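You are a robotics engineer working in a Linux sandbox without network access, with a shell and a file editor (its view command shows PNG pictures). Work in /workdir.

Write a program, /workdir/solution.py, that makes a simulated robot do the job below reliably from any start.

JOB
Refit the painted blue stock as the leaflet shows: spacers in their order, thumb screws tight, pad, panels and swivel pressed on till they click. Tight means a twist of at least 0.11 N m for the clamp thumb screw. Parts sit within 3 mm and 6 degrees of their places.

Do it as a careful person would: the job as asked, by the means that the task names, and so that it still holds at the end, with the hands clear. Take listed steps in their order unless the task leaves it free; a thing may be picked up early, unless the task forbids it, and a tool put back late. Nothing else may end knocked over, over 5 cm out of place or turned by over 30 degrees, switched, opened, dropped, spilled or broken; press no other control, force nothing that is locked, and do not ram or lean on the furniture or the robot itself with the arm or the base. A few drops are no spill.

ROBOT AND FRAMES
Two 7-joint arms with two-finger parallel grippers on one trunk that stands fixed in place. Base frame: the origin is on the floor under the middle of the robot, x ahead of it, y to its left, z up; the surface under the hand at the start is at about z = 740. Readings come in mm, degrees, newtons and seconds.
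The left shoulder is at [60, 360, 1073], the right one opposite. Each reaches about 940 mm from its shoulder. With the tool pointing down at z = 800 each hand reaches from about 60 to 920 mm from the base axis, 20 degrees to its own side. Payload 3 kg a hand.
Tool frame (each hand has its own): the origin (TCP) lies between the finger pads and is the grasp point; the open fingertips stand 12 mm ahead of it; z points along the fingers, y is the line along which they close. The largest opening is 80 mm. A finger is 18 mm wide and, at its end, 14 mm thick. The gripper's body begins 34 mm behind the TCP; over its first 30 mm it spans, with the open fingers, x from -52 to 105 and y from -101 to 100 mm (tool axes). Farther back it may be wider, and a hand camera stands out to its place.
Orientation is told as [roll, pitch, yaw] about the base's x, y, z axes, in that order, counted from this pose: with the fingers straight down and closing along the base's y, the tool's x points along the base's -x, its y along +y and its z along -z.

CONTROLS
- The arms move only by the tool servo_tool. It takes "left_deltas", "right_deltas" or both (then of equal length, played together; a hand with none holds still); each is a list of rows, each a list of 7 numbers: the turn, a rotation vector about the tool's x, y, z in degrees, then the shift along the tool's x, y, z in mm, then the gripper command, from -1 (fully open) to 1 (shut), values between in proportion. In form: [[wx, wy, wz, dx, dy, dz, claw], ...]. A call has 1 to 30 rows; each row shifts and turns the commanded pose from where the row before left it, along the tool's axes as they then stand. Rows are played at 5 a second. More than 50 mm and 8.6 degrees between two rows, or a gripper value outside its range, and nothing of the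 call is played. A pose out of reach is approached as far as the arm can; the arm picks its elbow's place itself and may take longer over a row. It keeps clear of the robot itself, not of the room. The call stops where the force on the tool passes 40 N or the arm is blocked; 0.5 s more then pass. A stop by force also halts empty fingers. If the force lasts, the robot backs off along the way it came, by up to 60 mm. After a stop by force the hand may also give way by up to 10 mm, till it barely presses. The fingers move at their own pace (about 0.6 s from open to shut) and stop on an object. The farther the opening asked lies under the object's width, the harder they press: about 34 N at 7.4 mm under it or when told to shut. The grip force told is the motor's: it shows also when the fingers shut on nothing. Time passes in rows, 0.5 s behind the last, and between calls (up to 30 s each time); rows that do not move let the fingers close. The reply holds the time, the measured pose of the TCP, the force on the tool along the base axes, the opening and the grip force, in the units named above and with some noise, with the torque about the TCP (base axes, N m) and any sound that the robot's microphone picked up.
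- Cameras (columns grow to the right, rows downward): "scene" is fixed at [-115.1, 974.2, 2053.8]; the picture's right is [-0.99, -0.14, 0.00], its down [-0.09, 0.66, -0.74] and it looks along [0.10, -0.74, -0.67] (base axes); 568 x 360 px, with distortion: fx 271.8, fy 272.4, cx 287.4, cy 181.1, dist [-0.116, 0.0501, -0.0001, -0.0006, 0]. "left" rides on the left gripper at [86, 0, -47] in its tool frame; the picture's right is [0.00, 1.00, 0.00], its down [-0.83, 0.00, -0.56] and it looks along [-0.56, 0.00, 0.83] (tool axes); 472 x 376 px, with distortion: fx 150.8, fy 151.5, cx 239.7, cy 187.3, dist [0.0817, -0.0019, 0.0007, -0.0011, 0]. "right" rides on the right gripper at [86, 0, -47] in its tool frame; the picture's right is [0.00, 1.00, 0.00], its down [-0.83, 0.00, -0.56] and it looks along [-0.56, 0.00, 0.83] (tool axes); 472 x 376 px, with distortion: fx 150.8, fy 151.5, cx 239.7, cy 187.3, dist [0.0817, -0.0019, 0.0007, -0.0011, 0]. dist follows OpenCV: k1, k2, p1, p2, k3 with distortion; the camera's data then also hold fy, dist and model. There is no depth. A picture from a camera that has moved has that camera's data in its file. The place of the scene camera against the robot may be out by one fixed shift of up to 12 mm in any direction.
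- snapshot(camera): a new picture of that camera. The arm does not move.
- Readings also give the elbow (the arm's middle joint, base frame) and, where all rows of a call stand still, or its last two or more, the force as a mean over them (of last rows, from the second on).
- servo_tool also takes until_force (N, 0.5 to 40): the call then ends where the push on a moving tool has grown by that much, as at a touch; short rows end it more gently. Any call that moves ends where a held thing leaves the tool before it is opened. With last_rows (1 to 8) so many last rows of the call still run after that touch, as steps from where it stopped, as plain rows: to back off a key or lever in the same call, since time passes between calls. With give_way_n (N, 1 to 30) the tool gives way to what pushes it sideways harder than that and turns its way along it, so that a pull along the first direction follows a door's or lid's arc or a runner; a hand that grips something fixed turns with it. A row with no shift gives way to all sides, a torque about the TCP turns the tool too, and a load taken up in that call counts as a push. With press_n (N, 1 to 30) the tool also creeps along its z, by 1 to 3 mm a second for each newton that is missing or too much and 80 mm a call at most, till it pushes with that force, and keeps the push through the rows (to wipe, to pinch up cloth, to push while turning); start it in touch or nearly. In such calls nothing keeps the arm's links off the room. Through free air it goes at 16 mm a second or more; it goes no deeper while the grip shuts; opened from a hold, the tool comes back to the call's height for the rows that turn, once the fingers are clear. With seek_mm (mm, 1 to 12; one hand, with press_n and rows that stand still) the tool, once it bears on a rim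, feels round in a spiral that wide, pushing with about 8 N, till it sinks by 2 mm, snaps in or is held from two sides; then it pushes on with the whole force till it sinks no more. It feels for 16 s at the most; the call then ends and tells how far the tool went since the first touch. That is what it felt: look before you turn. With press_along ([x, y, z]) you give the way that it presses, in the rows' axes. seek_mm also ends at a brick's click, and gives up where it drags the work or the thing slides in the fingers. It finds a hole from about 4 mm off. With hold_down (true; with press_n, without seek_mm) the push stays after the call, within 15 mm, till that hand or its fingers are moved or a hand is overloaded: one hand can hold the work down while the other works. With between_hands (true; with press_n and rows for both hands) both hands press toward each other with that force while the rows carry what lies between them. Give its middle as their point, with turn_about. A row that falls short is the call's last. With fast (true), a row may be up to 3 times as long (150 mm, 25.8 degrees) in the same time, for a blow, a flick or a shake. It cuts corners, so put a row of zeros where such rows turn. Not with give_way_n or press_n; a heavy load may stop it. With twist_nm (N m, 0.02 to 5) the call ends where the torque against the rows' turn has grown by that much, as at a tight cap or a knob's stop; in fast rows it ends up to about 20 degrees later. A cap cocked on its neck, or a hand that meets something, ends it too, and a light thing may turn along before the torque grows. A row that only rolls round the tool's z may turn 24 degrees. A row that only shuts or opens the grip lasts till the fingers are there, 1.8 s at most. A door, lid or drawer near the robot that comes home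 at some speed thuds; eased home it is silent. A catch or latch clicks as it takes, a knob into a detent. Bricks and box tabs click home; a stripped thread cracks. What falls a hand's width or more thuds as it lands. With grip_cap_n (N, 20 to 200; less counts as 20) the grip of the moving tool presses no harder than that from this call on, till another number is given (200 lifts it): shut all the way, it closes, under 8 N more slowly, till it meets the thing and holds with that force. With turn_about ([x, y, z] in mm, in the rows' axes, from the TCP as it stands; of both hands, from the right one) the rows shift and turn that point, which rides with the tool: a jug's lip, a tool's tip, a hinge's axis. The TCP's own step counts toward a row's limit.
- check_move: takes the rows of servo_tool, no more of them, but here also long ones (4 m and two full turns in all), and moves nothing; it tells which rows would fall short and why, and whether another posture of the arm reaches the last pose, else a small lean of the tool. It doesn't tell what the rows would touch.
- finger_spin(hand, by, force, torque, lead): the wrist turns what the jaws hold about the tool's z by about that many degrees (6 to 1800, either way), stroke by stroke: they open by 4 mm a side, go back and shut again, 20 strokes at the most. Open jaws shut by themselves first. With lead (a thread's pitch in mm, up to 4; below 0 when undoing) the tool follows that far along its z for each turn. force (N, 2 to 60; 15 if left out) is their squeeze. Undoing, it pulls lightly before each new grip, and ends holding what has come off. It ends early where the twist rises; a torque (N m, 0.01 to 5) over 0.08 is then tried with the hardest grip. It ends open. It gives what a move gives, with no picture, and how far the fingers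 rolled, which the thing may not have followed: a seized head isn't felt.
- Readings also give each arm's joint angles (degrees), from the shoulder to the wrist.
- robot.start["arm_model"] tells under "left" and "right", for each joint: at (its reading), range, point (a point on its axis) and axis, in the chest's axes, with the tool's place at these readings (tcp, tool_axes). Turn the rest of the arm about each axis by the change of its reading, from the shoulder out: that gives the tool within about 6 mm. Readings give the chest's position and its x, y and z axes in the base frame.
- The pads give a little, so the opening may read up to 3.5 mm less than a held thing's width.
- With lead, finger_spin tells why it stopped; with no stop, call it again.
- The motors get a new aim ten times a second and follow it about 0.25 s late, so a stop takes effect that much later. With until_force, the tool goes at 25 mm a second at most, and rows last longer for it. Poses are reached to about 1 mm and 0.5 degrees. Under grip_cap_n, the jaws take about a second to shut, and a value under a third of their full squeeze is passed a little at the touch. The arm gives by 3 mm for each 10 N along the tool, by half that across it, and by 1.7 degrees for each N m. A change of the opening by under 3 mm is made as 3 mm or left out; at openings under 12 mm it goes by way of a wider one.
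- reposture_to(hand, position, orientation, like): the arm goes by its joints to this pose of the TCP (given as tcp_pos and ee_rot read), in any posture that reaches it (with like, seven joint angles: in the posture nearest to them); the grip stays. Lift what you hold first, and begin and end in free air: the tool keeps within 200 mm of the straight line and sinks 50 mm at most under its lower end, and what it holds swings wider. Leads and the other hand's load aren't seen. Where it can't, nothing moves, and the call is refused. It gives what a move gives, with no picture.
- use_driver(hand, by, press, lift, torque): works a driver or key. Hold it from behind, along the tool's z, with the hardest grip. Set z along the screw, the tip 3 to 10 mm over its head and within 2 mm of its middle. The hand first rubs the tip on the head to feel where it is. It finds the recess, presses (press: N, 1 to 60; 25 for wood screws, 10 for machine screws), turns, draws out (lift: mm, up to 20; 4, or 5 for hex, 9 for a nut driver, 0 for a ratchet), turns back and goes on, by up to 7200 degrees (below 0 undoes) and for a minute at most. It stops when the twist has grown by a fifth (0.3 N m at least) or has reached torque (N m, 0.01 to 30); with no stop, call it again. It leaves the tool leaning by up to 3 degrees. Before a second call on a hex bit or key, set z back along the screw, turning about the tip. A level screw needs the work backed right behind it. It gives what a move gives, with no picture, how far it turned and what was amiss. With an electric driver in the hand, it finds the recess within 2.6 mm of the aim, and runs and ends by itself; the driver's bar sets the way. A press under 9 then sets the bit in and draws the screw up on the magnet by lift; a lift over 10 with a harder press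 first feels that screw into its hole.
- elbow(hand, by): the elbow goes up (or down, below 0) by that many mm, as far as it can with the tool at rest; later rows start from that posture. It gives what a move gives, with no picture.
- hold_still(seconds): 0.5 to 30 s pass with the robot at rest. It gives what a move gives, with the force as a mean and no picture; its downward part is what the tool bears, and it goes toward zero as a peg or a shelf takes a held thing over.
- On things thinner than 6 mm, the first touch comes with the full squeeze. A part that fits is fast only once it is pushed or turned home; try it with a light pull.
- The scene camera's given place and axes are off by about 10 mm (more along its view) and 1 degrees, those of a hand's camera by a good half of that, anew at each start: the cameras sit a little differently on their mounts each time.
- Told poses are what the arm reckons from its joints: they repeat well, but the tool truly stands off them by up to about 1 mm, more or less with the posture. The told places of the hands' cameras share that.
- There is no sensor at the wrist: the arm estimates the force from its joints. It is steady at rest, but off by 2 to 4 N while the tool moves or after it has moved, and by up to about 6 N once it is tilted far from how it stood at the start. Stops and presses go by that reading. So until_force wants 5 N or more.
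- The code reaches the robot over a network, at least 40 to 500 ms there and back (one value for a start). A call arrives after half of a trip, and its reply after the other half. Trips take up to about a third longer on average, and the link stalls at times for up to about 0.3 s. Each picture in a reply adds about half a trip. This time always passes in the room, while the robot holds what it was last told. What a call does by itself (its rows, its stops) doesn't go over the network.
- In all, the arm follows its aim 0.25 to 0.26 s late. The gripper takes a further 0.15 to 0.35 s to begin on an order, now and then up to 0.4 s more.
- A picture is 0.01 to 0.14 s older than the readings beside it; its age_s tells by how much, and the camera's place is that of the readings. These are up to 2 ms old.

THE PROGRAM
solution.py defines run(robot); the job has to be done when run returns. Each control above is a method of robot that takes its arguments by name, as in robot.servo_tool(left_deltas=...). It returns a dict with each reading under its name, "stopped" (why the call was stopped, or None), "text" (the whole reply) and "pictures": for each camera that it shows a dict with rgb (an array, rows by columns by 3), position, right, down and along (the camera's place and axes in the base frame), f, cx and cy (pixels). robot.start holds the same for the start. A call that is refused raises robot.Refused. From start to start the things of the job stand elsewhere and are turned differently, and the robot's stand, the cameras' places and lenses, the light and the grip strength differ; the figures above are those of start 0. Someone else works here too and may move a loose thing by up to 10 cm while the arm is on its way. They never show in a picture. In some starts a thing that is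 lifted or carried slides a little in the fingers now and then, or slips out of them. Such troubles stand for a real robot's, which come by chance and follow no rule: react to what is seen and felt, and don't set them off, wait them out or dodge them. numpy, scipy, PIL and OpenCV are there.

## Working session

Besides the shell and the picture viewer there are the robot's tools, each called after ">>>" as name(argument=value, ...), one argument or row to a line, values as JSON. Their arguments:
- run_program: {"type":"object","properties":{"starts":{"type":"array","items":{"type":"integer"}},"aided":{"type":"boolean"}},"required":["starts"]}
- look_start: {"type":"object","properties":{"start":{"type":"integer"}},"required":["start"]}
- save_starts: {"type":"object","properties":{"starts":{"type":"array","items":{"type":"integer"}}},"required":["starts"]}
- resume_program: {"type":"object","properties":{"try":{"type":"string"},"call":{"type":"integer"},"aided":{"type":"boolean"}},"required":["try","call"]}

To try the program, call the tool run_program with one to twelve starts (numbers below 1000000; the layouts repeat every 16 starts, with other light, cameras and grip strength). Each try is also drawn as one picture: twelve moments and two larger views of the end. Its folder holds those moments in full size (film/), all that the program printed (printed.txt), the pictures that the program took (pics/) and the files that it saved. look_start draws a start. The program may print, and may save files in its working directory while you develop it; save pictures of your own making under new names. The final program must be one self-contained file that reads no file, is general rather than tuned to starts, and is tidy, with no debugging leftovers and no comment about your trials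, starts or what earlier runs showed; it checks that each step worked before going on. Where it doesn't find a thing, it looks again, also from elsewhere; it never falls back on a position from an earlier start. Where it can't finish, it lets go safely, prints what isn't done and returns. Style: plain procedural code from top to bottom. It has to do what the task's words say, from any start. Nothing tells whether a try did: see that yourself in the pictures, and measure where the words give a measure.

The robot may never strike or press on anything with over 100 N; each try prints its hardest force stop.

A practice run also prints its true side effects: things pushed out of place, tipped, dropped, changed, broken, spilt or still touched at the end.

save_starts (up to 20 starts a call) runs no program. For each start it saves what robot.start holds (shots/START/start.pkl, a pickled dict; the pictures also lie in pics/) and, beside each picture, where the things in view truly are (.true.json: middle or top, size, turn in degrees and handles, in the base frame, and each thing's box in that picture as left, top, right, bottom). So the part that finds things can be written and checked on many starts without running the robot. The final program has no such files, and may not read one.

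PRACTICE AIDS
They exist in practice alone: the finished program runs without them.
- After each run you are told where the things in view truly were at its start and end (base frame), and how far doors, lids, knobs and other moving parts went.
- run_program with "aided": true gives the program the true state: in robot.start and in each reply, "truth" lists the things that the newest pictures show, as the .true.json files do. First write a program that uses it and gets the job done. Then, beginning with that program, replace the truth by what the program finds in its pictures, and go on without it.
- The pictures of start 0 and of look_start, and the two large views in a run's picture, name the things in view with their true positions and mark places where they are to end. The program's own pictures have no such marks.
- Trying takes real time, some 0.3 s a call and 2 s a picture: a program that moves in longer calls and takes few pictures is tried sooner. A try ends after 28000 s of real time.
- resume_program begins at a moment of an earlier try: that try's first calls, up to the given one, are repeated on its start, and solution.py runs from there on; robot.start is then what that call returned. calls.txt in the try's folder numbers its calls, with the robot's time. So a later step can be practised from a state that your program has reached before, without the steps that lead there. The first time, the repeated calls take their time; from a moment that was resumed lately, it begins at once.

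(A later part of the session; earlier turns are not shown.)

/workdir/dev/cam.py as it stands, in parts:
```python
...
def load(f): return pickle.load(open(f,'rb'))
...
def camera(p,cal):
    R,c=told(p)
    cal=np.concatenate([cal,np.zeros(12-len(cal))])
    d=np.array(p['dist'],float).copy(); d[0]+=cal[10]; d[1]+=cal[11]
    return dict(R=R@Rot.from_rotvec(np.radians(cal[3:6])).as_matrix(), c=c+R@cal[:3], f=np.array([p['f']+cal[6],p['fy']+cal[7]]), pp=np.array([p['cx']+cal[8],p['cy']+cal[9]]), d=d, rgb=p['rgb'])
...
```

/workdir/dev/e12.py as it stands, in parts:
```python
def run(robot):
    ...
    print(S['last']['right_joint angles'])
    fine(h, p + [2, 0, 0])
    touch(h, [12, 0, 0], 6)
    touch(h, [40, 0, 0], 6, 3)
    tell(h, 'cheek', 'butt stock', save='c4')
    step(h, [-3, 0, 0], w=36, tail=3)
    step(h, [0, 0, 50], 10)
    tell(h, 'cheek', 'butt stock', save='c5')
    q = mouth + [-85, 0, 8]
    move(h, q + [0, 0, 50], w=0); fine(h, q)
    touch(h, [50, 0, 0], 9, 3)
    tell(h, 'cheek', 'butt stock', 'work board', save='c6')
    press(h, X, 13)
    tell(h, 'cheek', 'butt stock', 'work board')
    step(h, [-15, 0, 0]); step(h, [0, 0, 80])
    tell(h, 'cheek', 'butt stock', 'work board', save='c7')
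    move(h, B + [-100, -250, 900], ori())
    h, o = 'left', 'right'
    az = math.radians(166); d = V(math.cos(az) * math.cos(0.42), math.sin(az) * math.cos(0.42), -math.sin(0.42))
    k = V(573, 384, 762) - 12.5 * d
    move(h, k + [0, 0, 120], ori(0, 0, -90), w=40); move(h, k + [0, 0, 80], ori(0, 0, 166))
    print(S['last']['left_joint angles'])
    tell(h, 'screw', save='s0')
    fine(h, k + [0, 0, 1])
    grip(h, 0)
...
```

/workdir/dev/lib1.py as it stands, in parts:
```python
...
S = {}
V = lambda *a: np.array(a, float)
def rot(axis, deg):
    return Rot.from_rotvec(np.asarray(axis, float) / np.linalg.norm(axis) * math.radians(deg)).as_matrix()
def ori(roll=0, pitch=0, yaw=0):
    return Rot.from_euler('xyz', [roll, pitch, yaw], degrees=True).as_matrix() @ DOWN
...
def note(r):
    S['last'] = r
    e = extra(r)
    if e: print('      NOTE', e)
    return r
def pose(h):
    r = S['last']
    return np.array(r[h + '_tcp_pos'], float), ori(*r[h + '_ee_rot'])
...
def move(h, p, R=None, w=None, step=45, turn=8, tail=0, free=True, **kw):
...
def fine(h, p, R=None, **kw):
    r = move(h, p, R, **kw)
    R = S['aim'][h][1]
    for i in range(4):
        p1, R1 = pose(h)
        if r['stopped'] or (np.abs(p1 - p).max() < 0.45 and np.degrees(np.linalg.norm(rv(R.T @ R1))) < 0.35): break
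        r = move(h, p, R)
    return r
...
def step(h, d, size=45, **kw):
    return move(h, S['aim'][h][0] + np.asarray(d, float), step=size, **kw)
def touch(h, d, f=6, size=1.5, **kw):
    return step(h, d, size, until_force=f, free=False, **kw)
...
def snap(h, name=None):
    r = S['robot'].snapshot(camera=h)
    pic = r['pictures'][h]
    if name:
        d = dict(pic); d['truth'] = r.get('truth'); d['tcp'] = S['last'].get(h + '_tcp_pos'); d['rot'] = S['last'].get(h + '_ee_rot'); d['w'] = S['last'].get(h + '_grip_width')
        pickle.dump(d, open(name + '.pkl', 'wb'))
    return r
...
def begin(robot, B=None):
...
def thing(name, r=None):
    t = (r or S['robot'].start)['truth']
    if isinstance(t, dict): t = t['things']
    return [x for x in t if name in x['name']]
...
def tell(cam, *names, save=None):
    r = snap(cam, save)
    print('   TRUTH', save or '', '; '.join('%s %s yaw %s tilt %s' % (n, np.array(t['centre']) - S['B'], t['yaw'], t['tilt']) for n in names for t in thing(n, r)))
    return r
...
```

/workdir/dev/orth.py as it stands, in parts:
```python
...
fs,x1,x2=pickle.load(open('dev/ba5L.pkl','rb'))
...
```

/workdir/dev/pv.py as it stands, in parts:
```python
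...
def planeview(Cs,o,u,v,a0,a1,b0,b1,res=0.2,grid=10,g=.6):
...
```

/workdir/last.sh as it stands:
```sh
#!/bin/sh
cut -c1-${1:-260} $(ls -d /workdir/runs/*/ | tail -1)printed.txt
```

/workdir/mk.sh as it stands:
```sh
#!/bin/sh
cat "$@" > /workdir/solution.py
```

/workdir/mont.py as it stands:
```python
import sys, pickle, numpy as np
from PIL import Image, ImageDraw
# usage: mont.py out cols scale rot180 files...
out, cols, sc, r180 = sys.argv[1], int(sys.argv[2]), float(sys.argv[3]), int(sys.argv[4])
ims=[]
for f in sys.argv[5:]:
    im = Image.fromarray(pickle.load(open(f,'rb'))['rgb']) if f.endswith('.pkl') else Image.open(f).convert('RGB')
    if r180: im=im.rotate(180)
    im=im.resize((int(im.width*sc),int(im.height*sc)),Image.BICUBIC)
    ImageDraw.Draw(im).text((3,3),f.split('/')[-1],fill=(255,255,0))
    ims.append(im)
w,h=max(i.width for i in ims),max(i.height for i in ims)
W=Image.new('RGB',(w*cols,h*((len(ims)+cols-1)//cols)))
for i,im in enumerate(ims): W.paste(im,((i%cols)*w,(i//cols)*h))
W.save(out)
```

View /workdir/v/m.png

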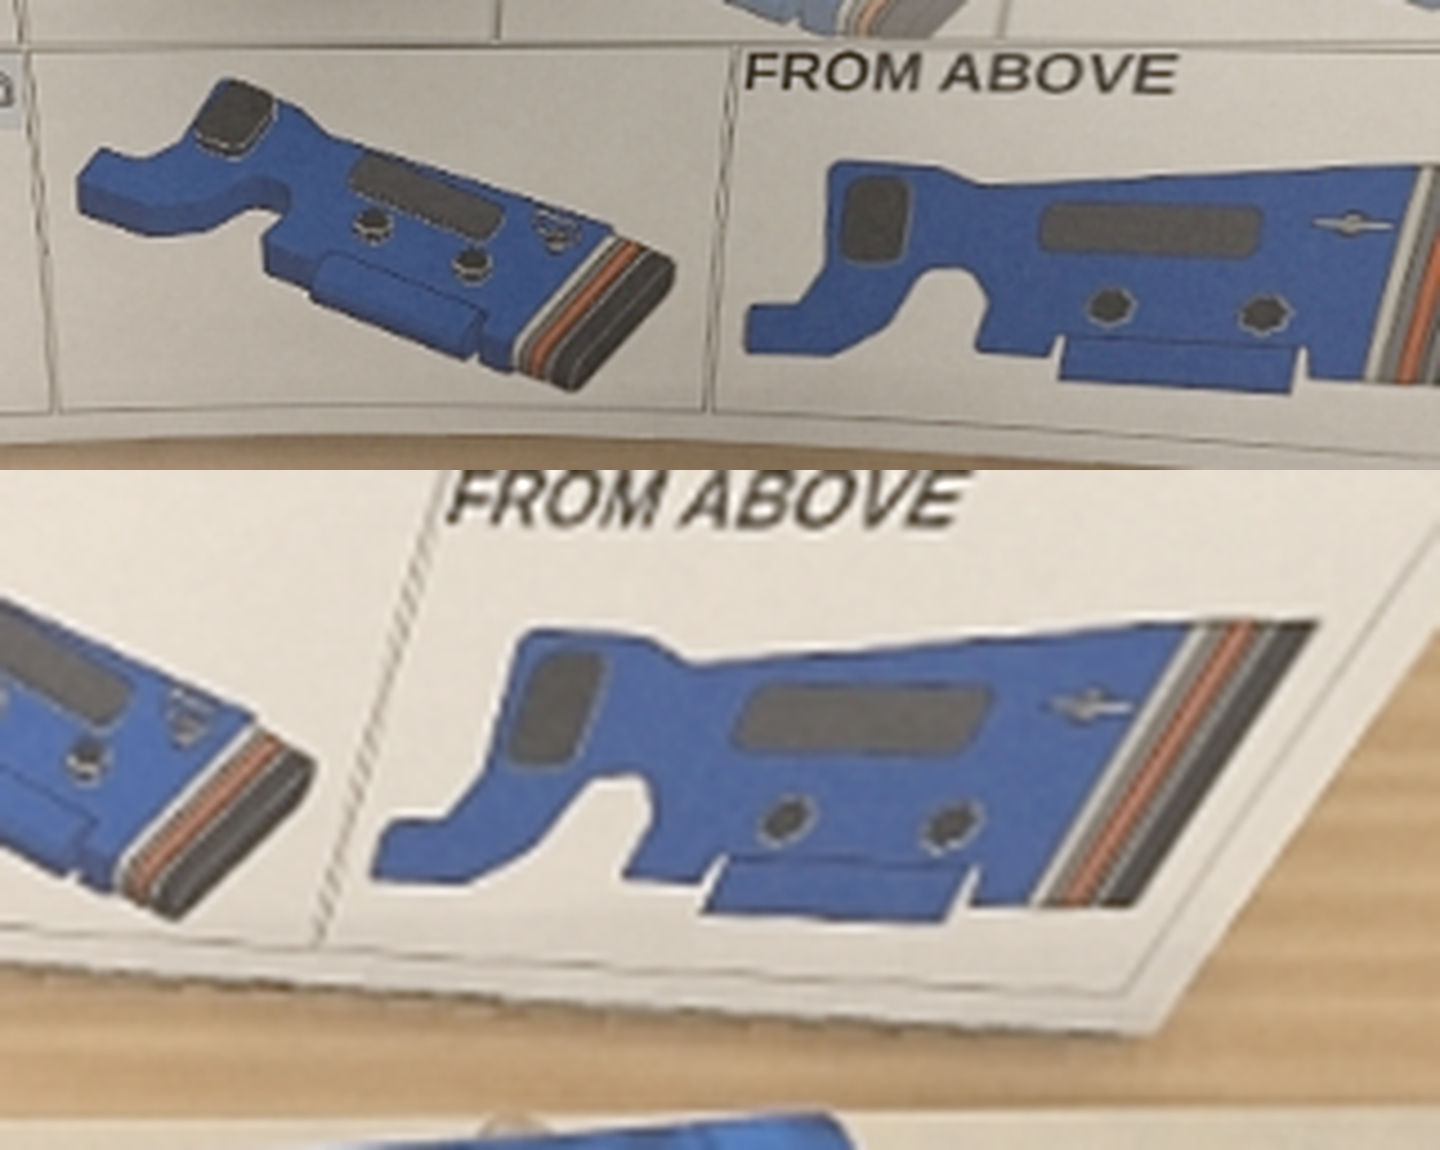

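```bash
cd /workdir; cat dev/pv.py; python3 - <<'EOF'
import sys; sys.path.insert(0,'dev')
from cam import *
cal=load('dev/ba5L.pkl'); print(type(cal), cal if len(str(cal))<600 else list(cal)[:5])
EOF
```

```text
import sys; sys.path.insert(0,'dev')
from orth import *
def planeview(Cs,o,u,v,a0,a1,b0,b1,res=0.2,grid=10,g=.6):
    o,u,v=map(np.array,(o,u,v))
    ims=[ortho(c,o+u*a0+v*b0,u,v,int((a1-a0)/res),int((b1-b0)/res),res) for c in Cs]
    im=np.median(ims,0); im=Image.fromarray((255*(im/255.)**g).astype(np.uint8)); d=ImageDraw.Draw(im)
    for b in range(b0,b1+1,grid):
        d.text((0,(b-b0)/res-5),str(b),fill=(255,255,0))
        for a in range(a0,a1+1,grid):
            x,y=(a-a0)/res,(b-b0)/res; d.line([x-1,y,x+1,y],fill=(255,0,0)); d.line([x,y-1,x,y+1],fill=(255,0,0))
    for a in range(a0,a1+1,grid): d.text(((a-a0)/res-8,0),str(a),fill=(255,255,0))
    return im
if __name__=='__main__':
  R='runs/005_start5/'
  c=lambda n:[camera(load(R+n+'.pkl'),x2[:12])]
  a=planeview(c('hand_0_80'),[500,-20,1000],[-1,0,0],[0,0,-1],-80,120,-160,40,0.35,20)
  b=planeview(c('hand_180_0'),[500,-20,1000],[1,0,0],[0,0,-1],-80,120,-160,40,0.35,20)
  e=planeview(c('near_150'),[500,-11,999.2],[-1,0,0],[0,0,-1],-50,50,-50,20,0.14,10)
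  W=Image.new('RGB',(1900,600)); W.paste(a,(0,0)); W.paste(b,(580,0)); W.paste(e,(1160,0)); W.save('v/a.png')
<class 'tuple'> [['runs/004_start5/cara.pkl', 'runs/004_start5/carb.pkl', 'runs/004_start5/carc.pkl', 'runs/004_start5/comb0.pkl', 'runs/004_start5/comb1.pkl', 'runs/004_start5/comb2.pkl', 'runs/004_start5/ruba.pkl', 'runs/004_start5/rubb.pkl', 'runs/004_start5/rubc.pkl', 'runs/004_start5/scr0a.pkl', 'runs/004_start5/scr0b.pkl', 'runs/004_start5/scr0c.pkl', 'runs/004_start5/scr1a.pkl', 'runs/004_start5/scr1b.pkl', 'runs/004_start5/scr1c.pkl', 'runs/004_start5/sw0.pkl', 'runs/004_start5/sw1.pkl', 'runs/004_start5/sw2.pkl', 'runs/004_start5/top0.pkl', 'runs/004_start5/top1.pkl', 'runs/004_start5/top2.pkl', 'runs/004_start5/top3.pkl', 'runs/004_start5/top4.pkl', 'runs/004_start5/top5.pkl', 'runs/004_start5/topall.pkl'], array([-4.75619963e+00, -4.33446218e+00,  2.57865956e+00,  4.55746330e-01,
        1.36260285e-01, -8.44922134e-02,  9.49668102e-01,  1.27802327e+00,
       -5.68219641e-01, -8.87533803e-01,  4.44582890e-03, -5.83604507e-04,
       -1.84005147e-01,  6.15621313e-01,  4.38926638e-02, -2.46026766e-01,
        9.21450402e-03,  4.29934467e-02, -5.96879694e-01, -8.35155860e-01,
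        2.27035422e-01, -5.56146014e-02,  5.10997418e-02,  3.56752415e-04,
       -1.11251199e-01, -1.80421974e-01, -2.87127475e-01,  4.45255147e-03,
       -1.89352458e-02, -1.75837530e-03, -5.85773743e-02,  8.52268486e-01,
        8.26764195e-02, -1.65770170e-02,  4.28925102e-02, -5.80440142e-02,
       -4.46395405e-01, -3.35403799e-01,  4.87906208e-01,  6.07724479e-02,
        1.13953999e-01,  2.72241698e-02,  2.18524525e-01, -1.85729119e-01,
       -3.38638095e-01,  7.75013908e-02, -2.99434016e-02, -1.21338472e-02,
       -5.96155115e-01, -4.46901701e-01,  5.17947906e-01,  7.97625798e-03,
       -5.57257459e-02,  2.39579994e-03,  4.49668310e-01,  1.34020377e-02,
        3.72819291e-02,  1.41618553e-02,  1.20618630e-02,  1.01010955e-01,
        1.78050567e-01, -4.16211931e-02,  3.26093099e-02,  2.55306218e-02,
        1.28543378e-01, -2.12518180e-01, -5.25752703e-01,  5.05363369e-01,
       -1.21672957e+00,  1.77320957e-01, -2.88394150e-01, -3.77691407e-01,
        2.79668228e-01, -2.04498729e-01,  3.21612008e-02,  2.51451831e-02,
       -6.78127924e-03, -5.53801645e-03, -2.36908721e-01,  2.87998030e-01,
        1.33345814e-01, -5.58283943e-02, -8.12204525e-03, -4.07782648e-02,
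        9.25902568e-01, -1.19346606e-02, -4.01564817e-01,  4.57029972e-02,
        3.38424627e-03, -7.13900861e-03,  1.59510070e-01,  4.15877632e-01,
        2.14595524e-01,  4.27280988e-02,  5.50649440e-02,  3.64358790e-02,
        2.42268116e-01, -1.17491717e+00, -3.32646180e-02,  2.68113264e-02,
       -1.67866015e-02,  2.72792214e-02,  8.06440411e-01,  3.56168412e-02,
       -6.96951531e-02, -9.73508892e-02,  1.34203936e-02,  3.60822482e-02,
        1.82701915e-01, -4.15122187e-01,  4.03270736e-01, -7.23322148e-02,
       -2.41972757e-03,  7.53629027e-02, -4.38270394e-02,  3.58564928e-01,
        6.90807664e-01,  8.49715623e-02,  3.06873301e-02, -8.93408688e-02,
       -2.31077823e-01,  3.21437710e-02, -6.76242742e-01,  9.49386519e-03,
       -6.01207298e-02,  2.79844463e-02, -4.11725197e-01,  4.92822485e-01,
       -4.99537999e-01, -6.01024171e-02, -8.73246431e-02,  3.82266782e-04,
       -9.22347531e-03,  4.61636531e-01, -2.52382249e-01, -8.75060369e-02,
       -6.58238929e-02,  2.26962012e-02,  1.21057382e-01,  2.09052657e-01,
        9.80984139e-02, -7.69561892e-03,  5.06728486e-02,  6.03666403e-03,
        1.65238446e-01, -6.40583275e-03, -6.38215275e-02, -6.65683493e-03,
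       -1.51233172e-02, -7.47398739e-03,  2.23298244e-01, -4.76720887e-01,
        6.24558952e-02,  8.18562729e-02,  4.66820867e-02,  4.64168648e-02,
       -2.67115383e-01, -2.75643298e-01,  1.07641849e-01, -1.81207291e-03,
       -9.53670960e-03,  2.88432859e-02]), array([-4.18005657e+00, -2.87051803e+00,  4.29511008e+00,  5.13873354e-01,
        7.01731374e-02, -4.41851625e-02,  3.68060992e-05, -5.34908865e-07,
       -5.30258199e-05, -6.50844779e-05,  5.14070524e-07,  7.96005774e-07,
       -3.84640856e-01,  4.63070354e-01,  8.35468194e-02, -1.97541014e-01,
        2.67632586e-02,  7.59000236e-02, -1.23453868e-01, -2.17305873e+00,
        1.92035876e-01,  3.57276163e-03,  1.50484864e-01,  1.56286990e-02,
        1.28625307e-01, -8.21366893e-02, -2.44169895e-01,  6.21302379e-03,
       -1.88144828e-02,  3.08589891e-02, -2.04283416e-01,  5.91276309e-01,
       -1.21535662e-01, -1.41442708e-02, -2.15858507e-02,  3.77837599e-02,
       -6.42932086e-01, -3.58788078e-01,  3.60451992e-01,  3.13003446e-02,
        5.63446750e-02,  1.00358701e-01,  3.64628734e-02, -1.75503282e-01,
       -3.80346285e-01,  1.87474154e-02, -8.01762025e-02,  2.76772550e-02,
       -8.21141382e-01, -6.95085895e-01,  5.35856011e-01,  1.14820730e-02,
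       -9.14440129e-02, -1.55272137e-02, -7.04816453e-02,  8.98915477e-01,
        1.12847840e-01,  2.03283855e-02,  3.59170982e-02, -6.24623592e-03,
        2.90142304e-01,  2.44697707e-03,  1.69421093e-01,  4.33190074e-02,
        1.16103258e-01, -9.48808582e-02, -9.98684315e-01,  2.14176224e-01,
       -1.00418783e-01,  8.47855546e-02, -1.33537190e-01, -2.72687939e-01,
        2.53470055e-01, -5.95610562e-01, -1.27824952e-01, -2.38667896e-02,
       -7.43738576e-02,  7.42611667e-04, -1.31439187e-01,  2.28694753e-01,
       -1.38310661e-02, -1.36292686e-02,  9.70972208e-03, -3.98600744e-02,
        5.49331903e-01,  1.54378643e-01, -1.89003929e-01,  6.76739843e-02,
        6.70424117e-02, -4.50807958e-02,  5.23204397e-01,  2.82341913e-01,
        8.86930465e-02,  6.68278170e-03,  3.96051805e-02,  6.16717806e-02,
        2.79138913e-01, -8.02122777e-01, -1.96422848e-02,  6.87609469e-02,
        3.87178387e-03, -1.23983656e-02,  9.63409794e-01,  2.67039130e-01,
       -2.64904589e-01, -7.60272469e-02,  3.19401861e-02,  8.49338203e-02,
        1.74327960e-01,  1.20020871e-02,  5.20476933e-01, -1.57154760e-02,
        4.95372999e-02,  8.67816419e-02, -2.64843088e-01,  9.07117005e-02,
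        5.15506034e-01,  3.20127756e-02,  4.48004846e-02, -6.33319858e-02,
       -5.98053645e-02,  1.13464138e-02, -6.73567905e-01,  5.12640645e-02,
       -6.78929936e-02, -7.84642840e-03, -2.89862010e-01,  1.88131099e-01,
       -4.68602931e-01, -1.79147617e-02, -8.70268695e-02, -2.08955199e-02,
       -2.64986163e-02,  2.05409809e-01, -2.87131925e-01, -7.45153730e-02,
       -8.64018789e-02,  8.66971602e-03,  6.44253539e-02,  5.73688597e-02,
        1.55488011e-01, -3.47780416e-02,  4.59565125e-02, -9.04388230e-03,
        9.32702206e-02, -1.27110298e-01, -2.40708181e-02, -4.91280164e-02,
       -2.73614384e-02, -2.40311334e-02,  1.50797318e-01, -5.77269148e-01,
        1.30026416e-01,  2.95318987e-02,  4.19812511e-02,  2.58504989e-02,
        1.33448592e-01,  9.35760366e-03,  5.22452893e-02, -6.17755270e-02,
       -5.39404870e-03,  1.85920578e-03])]
```

```bash
cd /workdir; cat > /tmp/a.py <<'EOF'
import sys; sys.path.insert(0,'dev')
from pv import *
R='runs/004_start5/'
c=lambda n:[camera(load(R+n+'.pkl'),x2[:12])]
W=Image.new('RGB',(1440,960))
for i,n in enumerate('abc'):
    W.paste(planeview(c('scr1'+n),[573,384,762],[0,-1,0],[-1,0,0],-30,30,-30,30,0.125,10,0.5),(i*480,0))
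    W.paste(planeview(c('scr0'+n),[492,499,766],[0,-1,0],[-1,0,0],-30,30,-30,30,0.125,10,0.5),(i*480,480))
    print(c('scr1'+n)[0]['c']-[573,384,762], c('scr0'+n)[0]['c']-[492,499,766])
W.save('v/m.png')
EOF
python3 /tmp/a.py 2>&1 | tail -3
```

```text
[-44.74265892  -3.9061703   91.4246897 ] [-44.45266481  -5.38006507  91.00483209]
[-22.7713183  -70.07923955  71.9065287 ] [-21.45390724 -69.57877174  71.72098072]
[-27.23920404  65.3994696   78.48458725] [-30.11908522  64.37103704  70.43651593]
```

View /workdir/v/m.png

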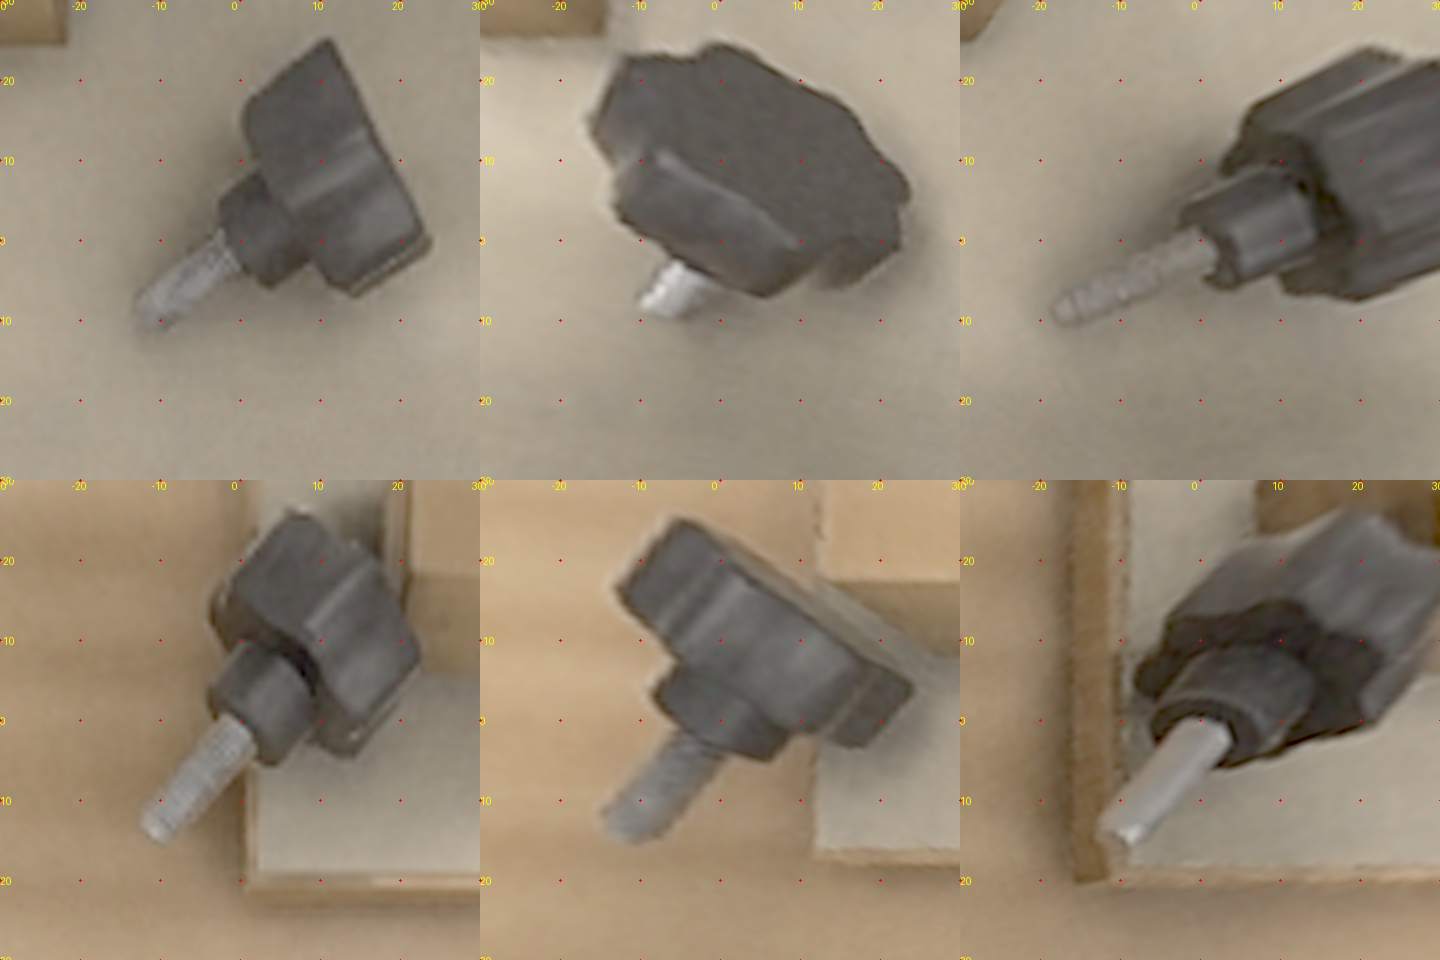

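```bash
cd /workdir; python3 - <<'EOF'
s=open('dev/e12.py').read()
s=s.replace('''    q = mouth + [-85, 0, 8]
    move(h, q + [0, 0, 50], w=0); fine(h, q)
''','''    RP = rot(Y, -20) @ ori(0, 0, 90)
    q = mouth + [-65, 0, -1] - RP @ V(0, -13.8, 12.5)
    print(q - B, RP @ V(0, -13.8, 12.5))
    move(h, q + [0, 0, 50], RP, w=0); fine(h, q)
''').replace('166','118').replace("move(h, B + [-100, -250, 900], ori())","move(h, B + [-100, -250, 900], ori(0, 0, 90))")
open('dev/e12.py','w').write(s)
EOF
./mk.sh dev/lib1.py dev/e12.py
```

```text
(no output)
```

>>> run_program(
  starts=[5],
  aided=true,
)

```text
start 5: the program ran to its end; ended at 74 s after 65 calls; force stops 1, the hardest at 40 N; side effects: painted screw1 is still touched; picture: runs/028_start5/film.png
truly, at the start (base frame, mm): white butt spacer middle [685.0, -264.0, 771.0], turned 0.0 degrees; grey butt spacer middle [685.0, -159.0, 771.0], turned 0.0 degrees; orange butt spacer middle [685.0, -212.0, 771.0], turned 0.0 degrees; blue cheek rest middle [523.0, -3.0, 771.0], turned 88.0 degrees; black recoil pad middle [685.0, -318.0, 771.0], turned 0.0 degrees; clamp thumb screw middle [492.0, 499.0, 766.0], turned -131.0 degrees; clamp thumb screw middle [573.0, 384.0, 762.0], turned -104.0 degrees; carbon side panel middle [697.0, 355.0, 760.0], turned 167.0 degrees; rubber grip panel middle [795.0, 322.0, 750.0], turned -1.0 degrees; push button swivel middle [519.0, 345.0, 784.0], turned 0.0 degrees; blue butt stock middle [676.0, 143.0, 785.0], turned -90.0 degrees; beige work board middle [630.0, 70.0, 764.0], turned -90.0 degrees; brass rod guide middle [765.0, 595.0, 767.0], turned -90.0 degrees; wooden rod handle middle [910.0, 545.0, 811.0], turned -90.0 degrees
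truly, at the end (base frame, mm): white butt spacer middle [685.0, -264.0, 771.0], turned 0.0 degrees; grey butt spacer middle [685.0, -159.0, 771.0], turned 0.0 degrees; orange butt spacer middle [685.0, -212.0, 771.0], turned 0.0 degrees; blue cheek rest middle [617.0, 68.0, 784.0], turned -91.0 degrees; black recoil pad middle [685.0, -318.0, 771.0], turned 0.0 degrees; clamp thumb screw middle [492.0, 499.0, 766.0], turned -131.0 degrees; clamp thumb screw middle [653.0, 107.0, 826.0], turned -15.0 degrees; carbon side panel middle [697.0, 355.0, 760.0], turned 167.0 degrees; rubber grip panel middle [795.0, 322.0, 750.0], turned -1.0 degrees; blue butt stock middle [678.0, 142.0, 785.0], turned -91.0 degrees; beige work board middle [630.0, 70.0, 764.0], turned -90.0 degrees; stock leaflet middle [926.0, 48.0, 873.0], turned -97.0 degrees
tilt 0
   TRUTH c2 cheek [-108.  -72.  850.] yaw 88.0 tilt 0
   TRUTH c3 cheek [-45.  -4. 784.] yaw -90.0 tilt 0; butt stock [ 46.  73. 785.] yaw -90.0 tilt 0
[34.3, 42.4, 6.5, 100.8, -7.2, 37.2, -45.2]
move right to [-54.7  -2.8 789. ] at [-54.4  -2.1 789. ] rot [ 0.   0.  -0.4] F [-1.0, 1.1, -2.3] w 30.6 
move right to [-14.7  -2.8 789. ] at [-34.6  -2.  789.2] rot [ 0.1 -0.  -0.3] F [-0.3, 1.3, -0.9] w 30.6 row 9 (right hand): TOUCH
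   TRUTH c4 cheek [-11.  -2. 785.] yaw -90.0 tilt 0; butt stock [ 48.  72. 785.] yaw -90.0 tilt 0
   TRUTH c5 cheek [-14.  -3. 784.] yaw -90.0 tilt 4; butt stock [ 48.  72. 785.] yaw -90.0 tilt 0
[-81.9  -2.8 791. ] [17.2 -0.  -7. ]
move right to [-31.9  -2.8 791. ] at [-68.3  -2.  790.8] rot [-0.1  0.1 -0. ] F [-3.4, -0.1, 0.3] w 0.0 row 7 (right hand): TOUCH
   TRUTH c6 cheek [-13.  -2. 784.] yaw -91.0 tilt 3; butt stock [ 48.  72. 785.] yaw -91.0 tilt 0; work board [  0.   0. 764.] yaw -90.0 tilt 0
press right 13 None at [-67.3  -1.9 790.4] moved [ 1.   0.1 -0.4] rot [-0.1  0.2  0.1] F [-12.1, -0.3, 1.4] w 0.0 t 46.5 None
   TRUTH  cheek [-13.  -2. 784.] yaw -91.0 tilt 4; butt stock [ 48.  72. 785.] yaw -91.0 tilt 0; work board [  0.   0. 764.] yaw -90.0 tilt 0
move right to [-82.3  -1.9 790.4] at [-77.8  -3.1 790.7] rot [-0.1  0.   0. ] F [-0.4, 0.2, 1.2] w 0.0 
   TRUTH c7 cheek [-13.  -2. 784.] yaw -91.0 tilt 4; butt stock [ 48.  72. 785.] yaw -91.0 tilt 0; work board [  0.   0. 764.] yaw -90.0 tilt 0
[-65.2, 37.2, 61.5, 130.1, -51.7, 42.7, -209.1]
   TRUTH s0 screw [-138.  429.  766.] yaw -131.0 tilt 90; screw [-57. 314. 762.] yaw -104.0 tilt 66
move left to [-51.6 303.9 768.1] at [-52.4 303.6 770.1] rot [-0.3  0.5 -0.1] F [-1.0, -0.3, 1.1] w 40.0 row 2 (left hand): the force on the tool passed its limit at 40 N (the readings are from after the stop)
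grip left 0 25.3 38.0 [-1.4, -0.5, 0.5] None
   TRUTH s1 screw [-138.  429.  766.] yaw -131.0 tilt 90; screw [-58. 313. 762.] yaw -98.0 tilt 68
   TRUTH s2 screw [-138.  429.  766.] yaw -131.0 tilt 90; screw [-58. 313. 881.] yaw -97.0 tilt 68
ok
[-39.2, 60.9, 67.2, 127.5, -152.5, 67.8, -61.4]
   TRUTH s3 screw [-138.  429.  766.] yaw -131.0 tilt 90; screw [ 24.  36. 859.] yaw -15.0 tilt 2; butt stock [ 48.  72. 785.] yaw -91.0 tilt 0
   TRUTH s4 screw [-138.  429.  766.] yaw -131.0 tilt 90; screw [ 23.  37. 826.] yaw -15.0 tilt 2; butt stock [ 48.  72. 785.] yaw -91.0 tilt 0
   TRUTH s5 screw [-138.  429.  766.] yaw -131.0 tilt 90; screw [ 23.  37. 826.] yaw -15.0 tilt 2
```

```bash
cd /workdir; d=$(ls -d runs/*/ | tail -1); tail -1 $d/calls.txt; python3 mont.py v/m.png 3 1 1 $d/c6.pkl $d/s[0-5].pkl
```

```text
65 73.7 s snapshot
```

View /workdir/v/m.png

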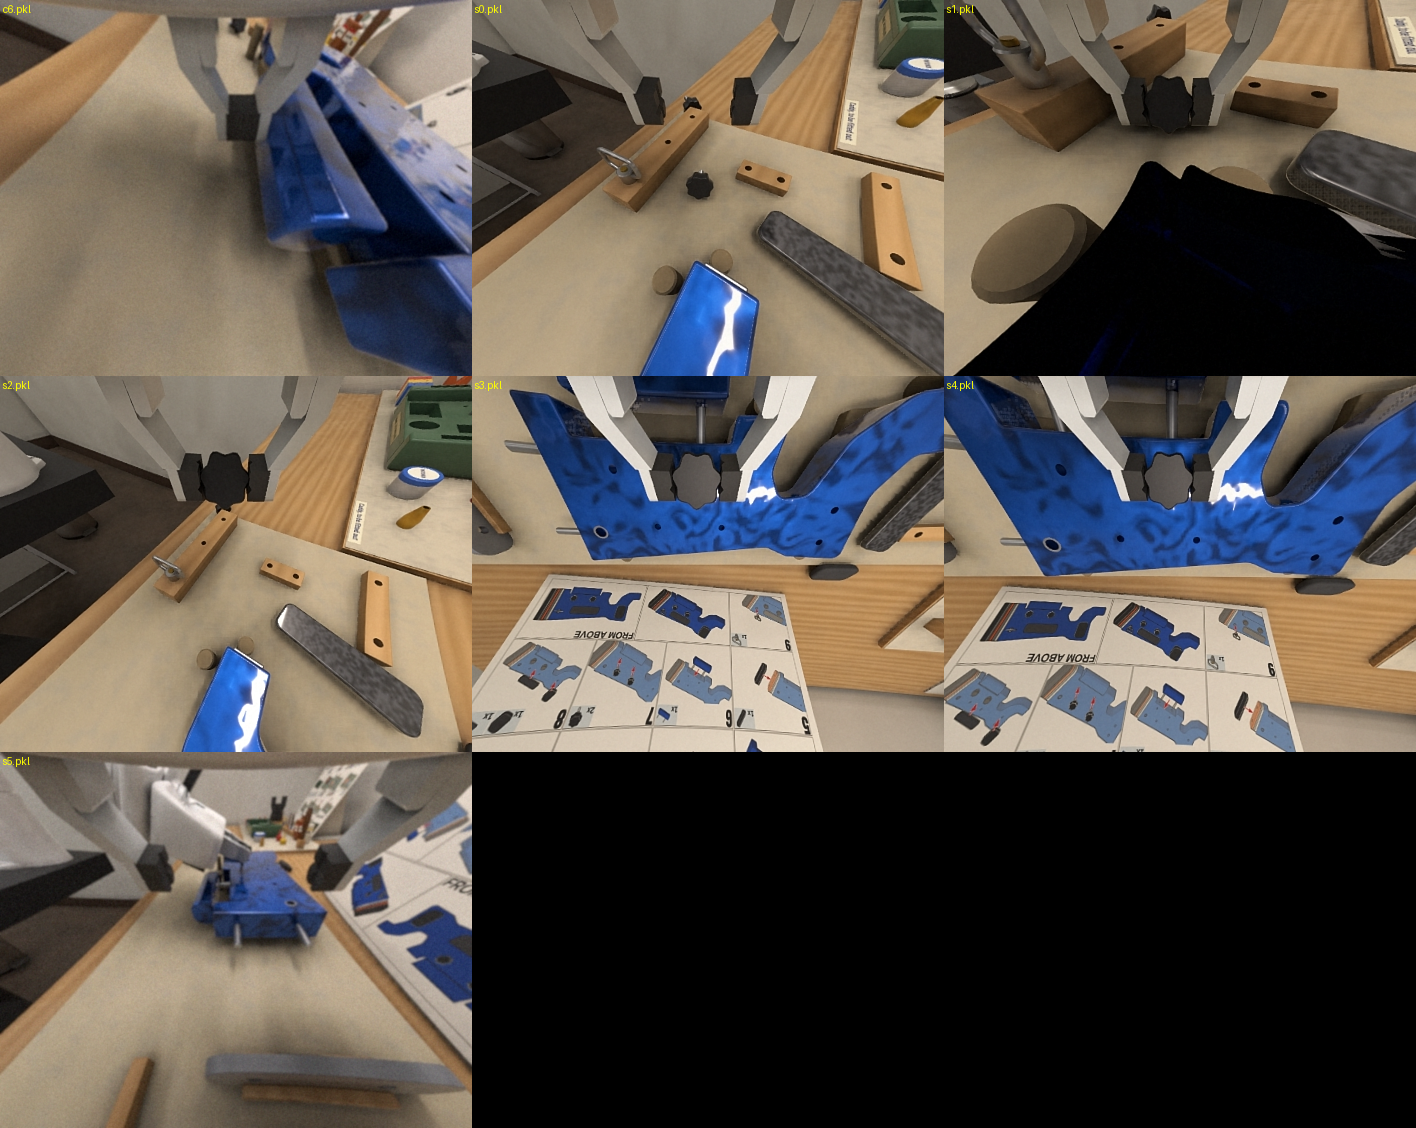

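```bash
cd /workdir; cat > dev/e13.py <<'EOF'
def near(r, name, p):
    return min(thing(name, r), key=lambda t: np.linalg.norm(np.array(t['centre']) - p))
def stockpt(r, x, y, z):
    t = thing('butt stock', r)[0]
    return np.array(t['centre']) + rot(Z, t['yaw'] + 90) @ V(x - 46, y - 72.5, z - 785)
def run(robot):
    B = begin(robot, [630, 70, 0])
    h, o = 'left', 'right'
    r = tell(h, 'screw', 'butt stock')
    hole = stockpt(r, 19.3, 35.8, 804)
    s = np.array(near(r, 'screw', hole)['centre'])
    p = pose(h)[0] + (hole - s) * [1, 1, 0]
    print(p - B)
    for off in ((0, 0), (1.2, 0), (-1.2, 0), (0, 1.2), (0, -1.2)):
        fine(h, p + [*off, 0])
        touch(h, [0, 0, -18], 5)
        tell(h, 'screw', 'butt stock')
        if pose(h)[0][2] < p[2] - 5.5: break
        step(h, [0, 0, 4])
    snap(o, 's6')
    step(h, [0, 0, 0], w=40, tail=4)
    tell(h, 'screw', 'butt stock', save='s7')
    step(h, [-20, 0, 30], 5)
    tell(h, 'screw', 'butt stock', save='s8'); snap(o, 's9')
    step(h, [0, 0, 80])
    move(h, hole + [0, 0, 120], ori(0, 0, 180)); move(h, hole + [0, 0, 120], ori(0, 0, -90))
    r = tell(h, 'screw', 'butt stock', save='s10')
    print(S['last']['left_joint angles'])
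    s = np.array(near(r, 'screw', hole)['centre'])
    fine(h, V(hole[0], hole[1], s[2] + 12.5 + 4))
    tell(h, 'screw', 'butt stock', save='s11')
    for i in range(4):
        r = note(robot.finger_spin(hand=h, by=720, lead=0.8, force=15, torque=0.2))
        print(r['stopped'], pose(h)[0] - B, r['left_ee_rot'], r['left_grip_width'], r['left_moment'], r['time_s'])
        tell(h, 'screw', 'butt stock')
        if r['stopped']: break
EOF
./mk.sh dev/lib1.py dev/e13.py
```

```text
(no output)
```

>>> resume_program(
  try="028_start5",
  call=65,
  aided=true,
)

```text
start 5: the program ran to its end; ended at 268 s after 32 calls; force stops 1, the hardest at 40 N; side effects: none; picture: runs/029_start5/film.png
truly, at the start (base frame, mm): white butt spacer middle [685.0, -264.0, 771.0], turned 0.0 degrees; grey butt spacer middle [685.0, -159.0, 771.0], turned 0.0 degrees; orange butt spacer middle [685.0, -212.0, 771.0], turned 0.0 degrees; blue cheek rest middle [523.0, -3.0, 771.0], turned 88.0 degrees; black recoil pad middle [685.0, -318.0, 771.0], turned 0.0 degrees; clamp thumb screw middle [492.0, 499.0, 766.0], turned -131.0 degrees; clamp thumb screw middle [573.0, 384.0, 762.0], turned -104.0 degrees; carbon side panel middle [697.0, 355.0, 760.0], turned 167.0 degrees; rubber grip panel middle [795.0, 322.0, 750.0], turned -1.0 degrees; push button swivel middle [519.0, 345.0, 784.0], turned 0.0 degrees; blue butt stock middle [676.0, 143.0, 785.0], turned -90.0 degrees; beige work board middle [630.0, 70.0, 764.0], turned -90.0 degrees; brass rod guide middle [765.0, 595.0, 767.0], turned -90.0 degrees; wooden rod handle middle [910.0, 545.0, 811.0], turned -90.0 degrees
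truly, at the end (base frame, mm): white butt spacer middle [685.0, -264.0, 771.0], turned 0.0 degrees; grey butt spacer middle [685.0, -159.0, 771.0], turned 0.0 degrees; orange butt spacer middle [685.0, -212.0, 771.0], turned 0.0 degrees; blue cheek rest middle [610.0, 70.0, 784.0], turned -93.0 degrees; black recoil pad middle [685.0, -318.0, 771.0], turned 0.0 degrees; clamp thumb screw middle [492.0, 499.0, 766.0], turned -131.0 degrees; clamp thumb screw middle [648.0, 107.0, 808.0], turned -17.0 degrees; carbon side panel middle [697.0, 355.0, 760.0], turned 167.0 degrees; rubber grip panel middle [795.0, 322.0, 750.0], turned -1.0 degrees; push button swivel middle [519.0, 345.0, 784.0], turned 0.0 degrees; blue butt stock middle [675.0, 142.0, 785.0], turned -93.0 degrees; beige work board middle [630.0, 70.0, 764.0], turned -90.0 degrees; stock leaflet middle [926.0, 48.0, 873.0], turned -97.0 degrees
   TRUTH  screw [-138.  429.  766.] yaw -131.0 tilt 90; screw [ 23.  37. 826.] yaw -15.0 tilt 2; butt stock [ 48.  72. 785.] yaw -91.0 tilt 0
[ 18.   35.5 839.9]
move left to [ 18.   35.5 821.9] at [ 17.8  36.  836.7] rot [0. 0. 0.] F [-0.3, 1.0, 3.0] w 25.3 row 5 (left hand): TOUCH
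   TRUTH  screw [-138.  429.  766.] yaw -131.0 tilt 90; screw [ 20.  36. 823.] yaw -15.0 tilt 2; butt stock [ 48.  72. 785.] yaw -91.0 tilt 0
move left to [ 19.2  35.5 821.9] at [ 19.1  35.4 828. ] rot [0. 0. 0.] F [0.0, 1.5, 1.7] w 25.3 row 9 (left hand): TOUCH
   TRUTH  screw [-138.  429.  766.] yaw -131.0 tilt 90; screw [ 22.  36. 814.] yaw -15.0 tilt 0; butt stock [ 49.  71. 785.] yaw -91.0 tilt 0
   TRUTH s7 screw [-138.  429.  766.] yaw -131.0 tilt 90; screw [ 22.  36. 814.] yaw -15.0 tilt 0; butt stock [ 49.  71. 785.] yaw -91.0 tilt 0
   TRUTH s8 screw [-138.  429.  766.] yaw -131.0 tilt 90; screw [ 22.  36. 814.] yaw -15.0 tilt 0; butt stock [ 49.  71. 785.] yaw -91.0 tilt 0
   TRUTH s10 screw [-138.  429.  766.] yaw -131.0 tilt 90; screw [ 22.  36. 814.] yaw -15.0 tilt 0; butt stock [ 49.  71. 785.] yaw -91.0 tilt 0
[-34.5, 58.4, 74.1, 100.9, -60.3, 71.0, -33.3]
   TRUTH s11 screw [-138.  429.  766.] yaw -131.0 tilt 90; screw [ 22.  36. 814.] yaw -15.0 tilt 0; butt stock [ 49.  71. 785.] yaw -91.0 tilt 0
      NOTE ['fingers rolled: 720.0', 'strokes: 6']
None [ 20.3  36.1 828.7] [0.6, -0.2, -90.3] 40.7 [0.01, 0.07, -0.07] 148.5
   TRUTH  screw [-138.  429.  766.] yaw -131.0 tilt 90; screw [ 20.  37. 812.] yaw -15.0 tilt 0; butt stock [ 47.  72. 785.] yaw -91.0 tilt 0
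      NOTE ['fingers rolled: 720.0', 'strokes: 6']
None [ 19.5  37.4 828.6] [1.5, -0.1, -91.2] 40.7 [0.07, -0.04, -0.06] 201.2
   TRUTH  screw [-138.  429.  766.] yaw -131.0 tilt 90; screw [ 20.  38. 810.] yaw -16.0 tilt 0; butt stock [ 47.  73. 785.] yaw -92.0 tilt 0
      NOTE ['fingers rolled: 720.0', 'strokes: 6']
None [ 17.6  37.  828.8] [2.3, 0.4, -91.3] 40.7 [0.05, 0.03, -0.01] 255.5
   TRUTH  screw [-138.  429.  766.] yaw -131.0 tilt 90; screw [ 18.  38. 808.] yaw -16.0 tilt 0; butt stock [ 45.  72. 785.] yaw -92.0 tilt 0
      NOTE ['fingers rolled: 2.0', 'strokes: 2', 'stopped: the twist at the wrist rose to the torque asked for']
the twist at the wrist rose to the torque asked for [ 17.4  36.8 828.8] [1.7, 0.4, -93.9] 39.6 [0.18, -0.03, -0.13] 268.4
   TRUTH  screw [-138.  429.  766.] yaw -131.0 tilt 90; screw [ 18.  37. 808.] yaw -17.0 tilt 0; butt stock [ 45.  72. 785.] yaw -93.0 tilt 0
```

```bash
cd /workdir; ./last.sh 420; d=$(ls -d runs/*/ | tail -1); tail -1 $d/calls.txt; python3 mont.py v/m.png 3 1 1 $d/s[6-9].pkl $d/s1[01].pkl
```

```text
   TRUTH  screw [-138.  429.  766.] yaw -131.0 tilt 90; screw [ 23.  37. 826.] yaw -15.0 tilt 2; butt stock [ 48.  72. 785.] yaw -91.0 tilt 0
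[ 18.   35.5 839.9]
move left to [ 18.   35.5 821.9] at [ 17.8  36.  836.7] rot [0. 0. 0.] F [-0.3, 1.0, 3.0] w 25.3 row 5 (left hand): TOUCH
   TRUTH  screw [-138.  429.  766.] yaw -131.0 tilt 90; screw [ 20.  36. 823.] yaw -15.0 tilt 2; butt stock [ 48.  72. 785.] yaw -91.0 tilt 0
move left to [ 19.2  35.5 821.9] at [ 19.1  35.4 828. ] rot [0. 0. 0.] F [0.0, 1.5, 1.7] w 25.3 row 9 (left hand): TOUCH
   TRUTH  screw [-138.  429.  766.] yaw -131.0 tilt 90; screw [ 22.  36. 814.] yaw -15.0 tilt 0; butt stock [ 49.  71. 785.] yaw -91.0 tilt 0
   TRUTH s7 screw [-138.  429.  766.] yaw -131.0 tilt 90; screw [ 22.  36. 814.] yaw -15.0 tilt 0; butt stock [ 49.  71. 785.] yaw -91.0 tilt 0
   TRUTH s8 screw [-138.  429.  766.] yaw -131.0 tilt 90; screw [ 22.  36. 814.] yaw -15.0 tilt 0; butt stock [ 49.  71. 785.] yaw -91.0 tilt 0
   TRUTH s10 screw [-138.  429.  766.] yaw -131.0 tilt 90; screw [ 22.  36. 814.] yaw -15.0 tilt 0; butt stock [ 49.  71. 785.] yaw -91.0 tilt 0
[-34.5, 58.4, 74.1, 100.9, -60.3, 71.0, -33.3]
   TRUTH s11 screw [-138.  429.  766.] yaw -131.0 tilt 90; screw [ 22.  36. 814.] yaw -15.0 tilt 0; butt stock [ 49.  71. 785.] yaw -91.0 tilt 0
      NOTE ['fingers rolled: 720.0', 'strokes: 6']
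None [ 20.3  36.1 828.7] [0.6, -0.2, -90.3] 40.7 [0.01, 0.07, -0.07] 148.5
   TRUTH  screw [-138.  429.  766.] yaw -131.0 tilt 90; screw [ 20.  37. 812.] yaw -15.0 tilt 0; butt stock [ 47.  72. 785.] yaw -91.0 tilt 0
      NOTE ['fingers rolled: 720.0', 'strokes: 6']
None [ 19.5  37.4 828.6] [1.5, -0.1, -91.2] 40.7 [0.07, -0.04, -0.06] 201.2
   TRUTH  screw [-138.  429.  766.] yaw -131.0 tilt 90; screw [ 20.  38. 810.] yaw -16.0 tilt 0; butt stock [ 47.  73. 785.] yaw -92.0 tilt 0
      NOTE ['fingers rolled: 720.0', 'strokes: 6']
None [ 17.6  37.  828.8] [2.3, 0.4, -91.3] 40.7 [0.05, 0.03, -0.01] 255.5
   TRUTH  screw [-138.  429.  766.] yaw -131.0 tilt 90; screw [ 18.  38. 808.] yaw -16.0 tilt 0; butt stock [ 45.  72. 785.] yaw -92.0 tilt 0
      NOTE ['fingers rolled: 2.0', 'strokes: 2', 'stopped: the twist at the wrist rose to the torque asked for']
the twist at the wrist rose to the torque asked for [ 17.4  36.8 828.8] [1.7, 0.4, -93.9] 39.6 [0.18, -0.03, -0.13] 268.4
   TRUTH  screw [-138.  429.  766.] yaw -131.0 tilt 90; screw [ 18.  37. 808.] yaw -17.0 tilt 0; butt stock [ 45.  72. 785.] yaw -93.0 tilt 0
97 268.4 s snapshot
```

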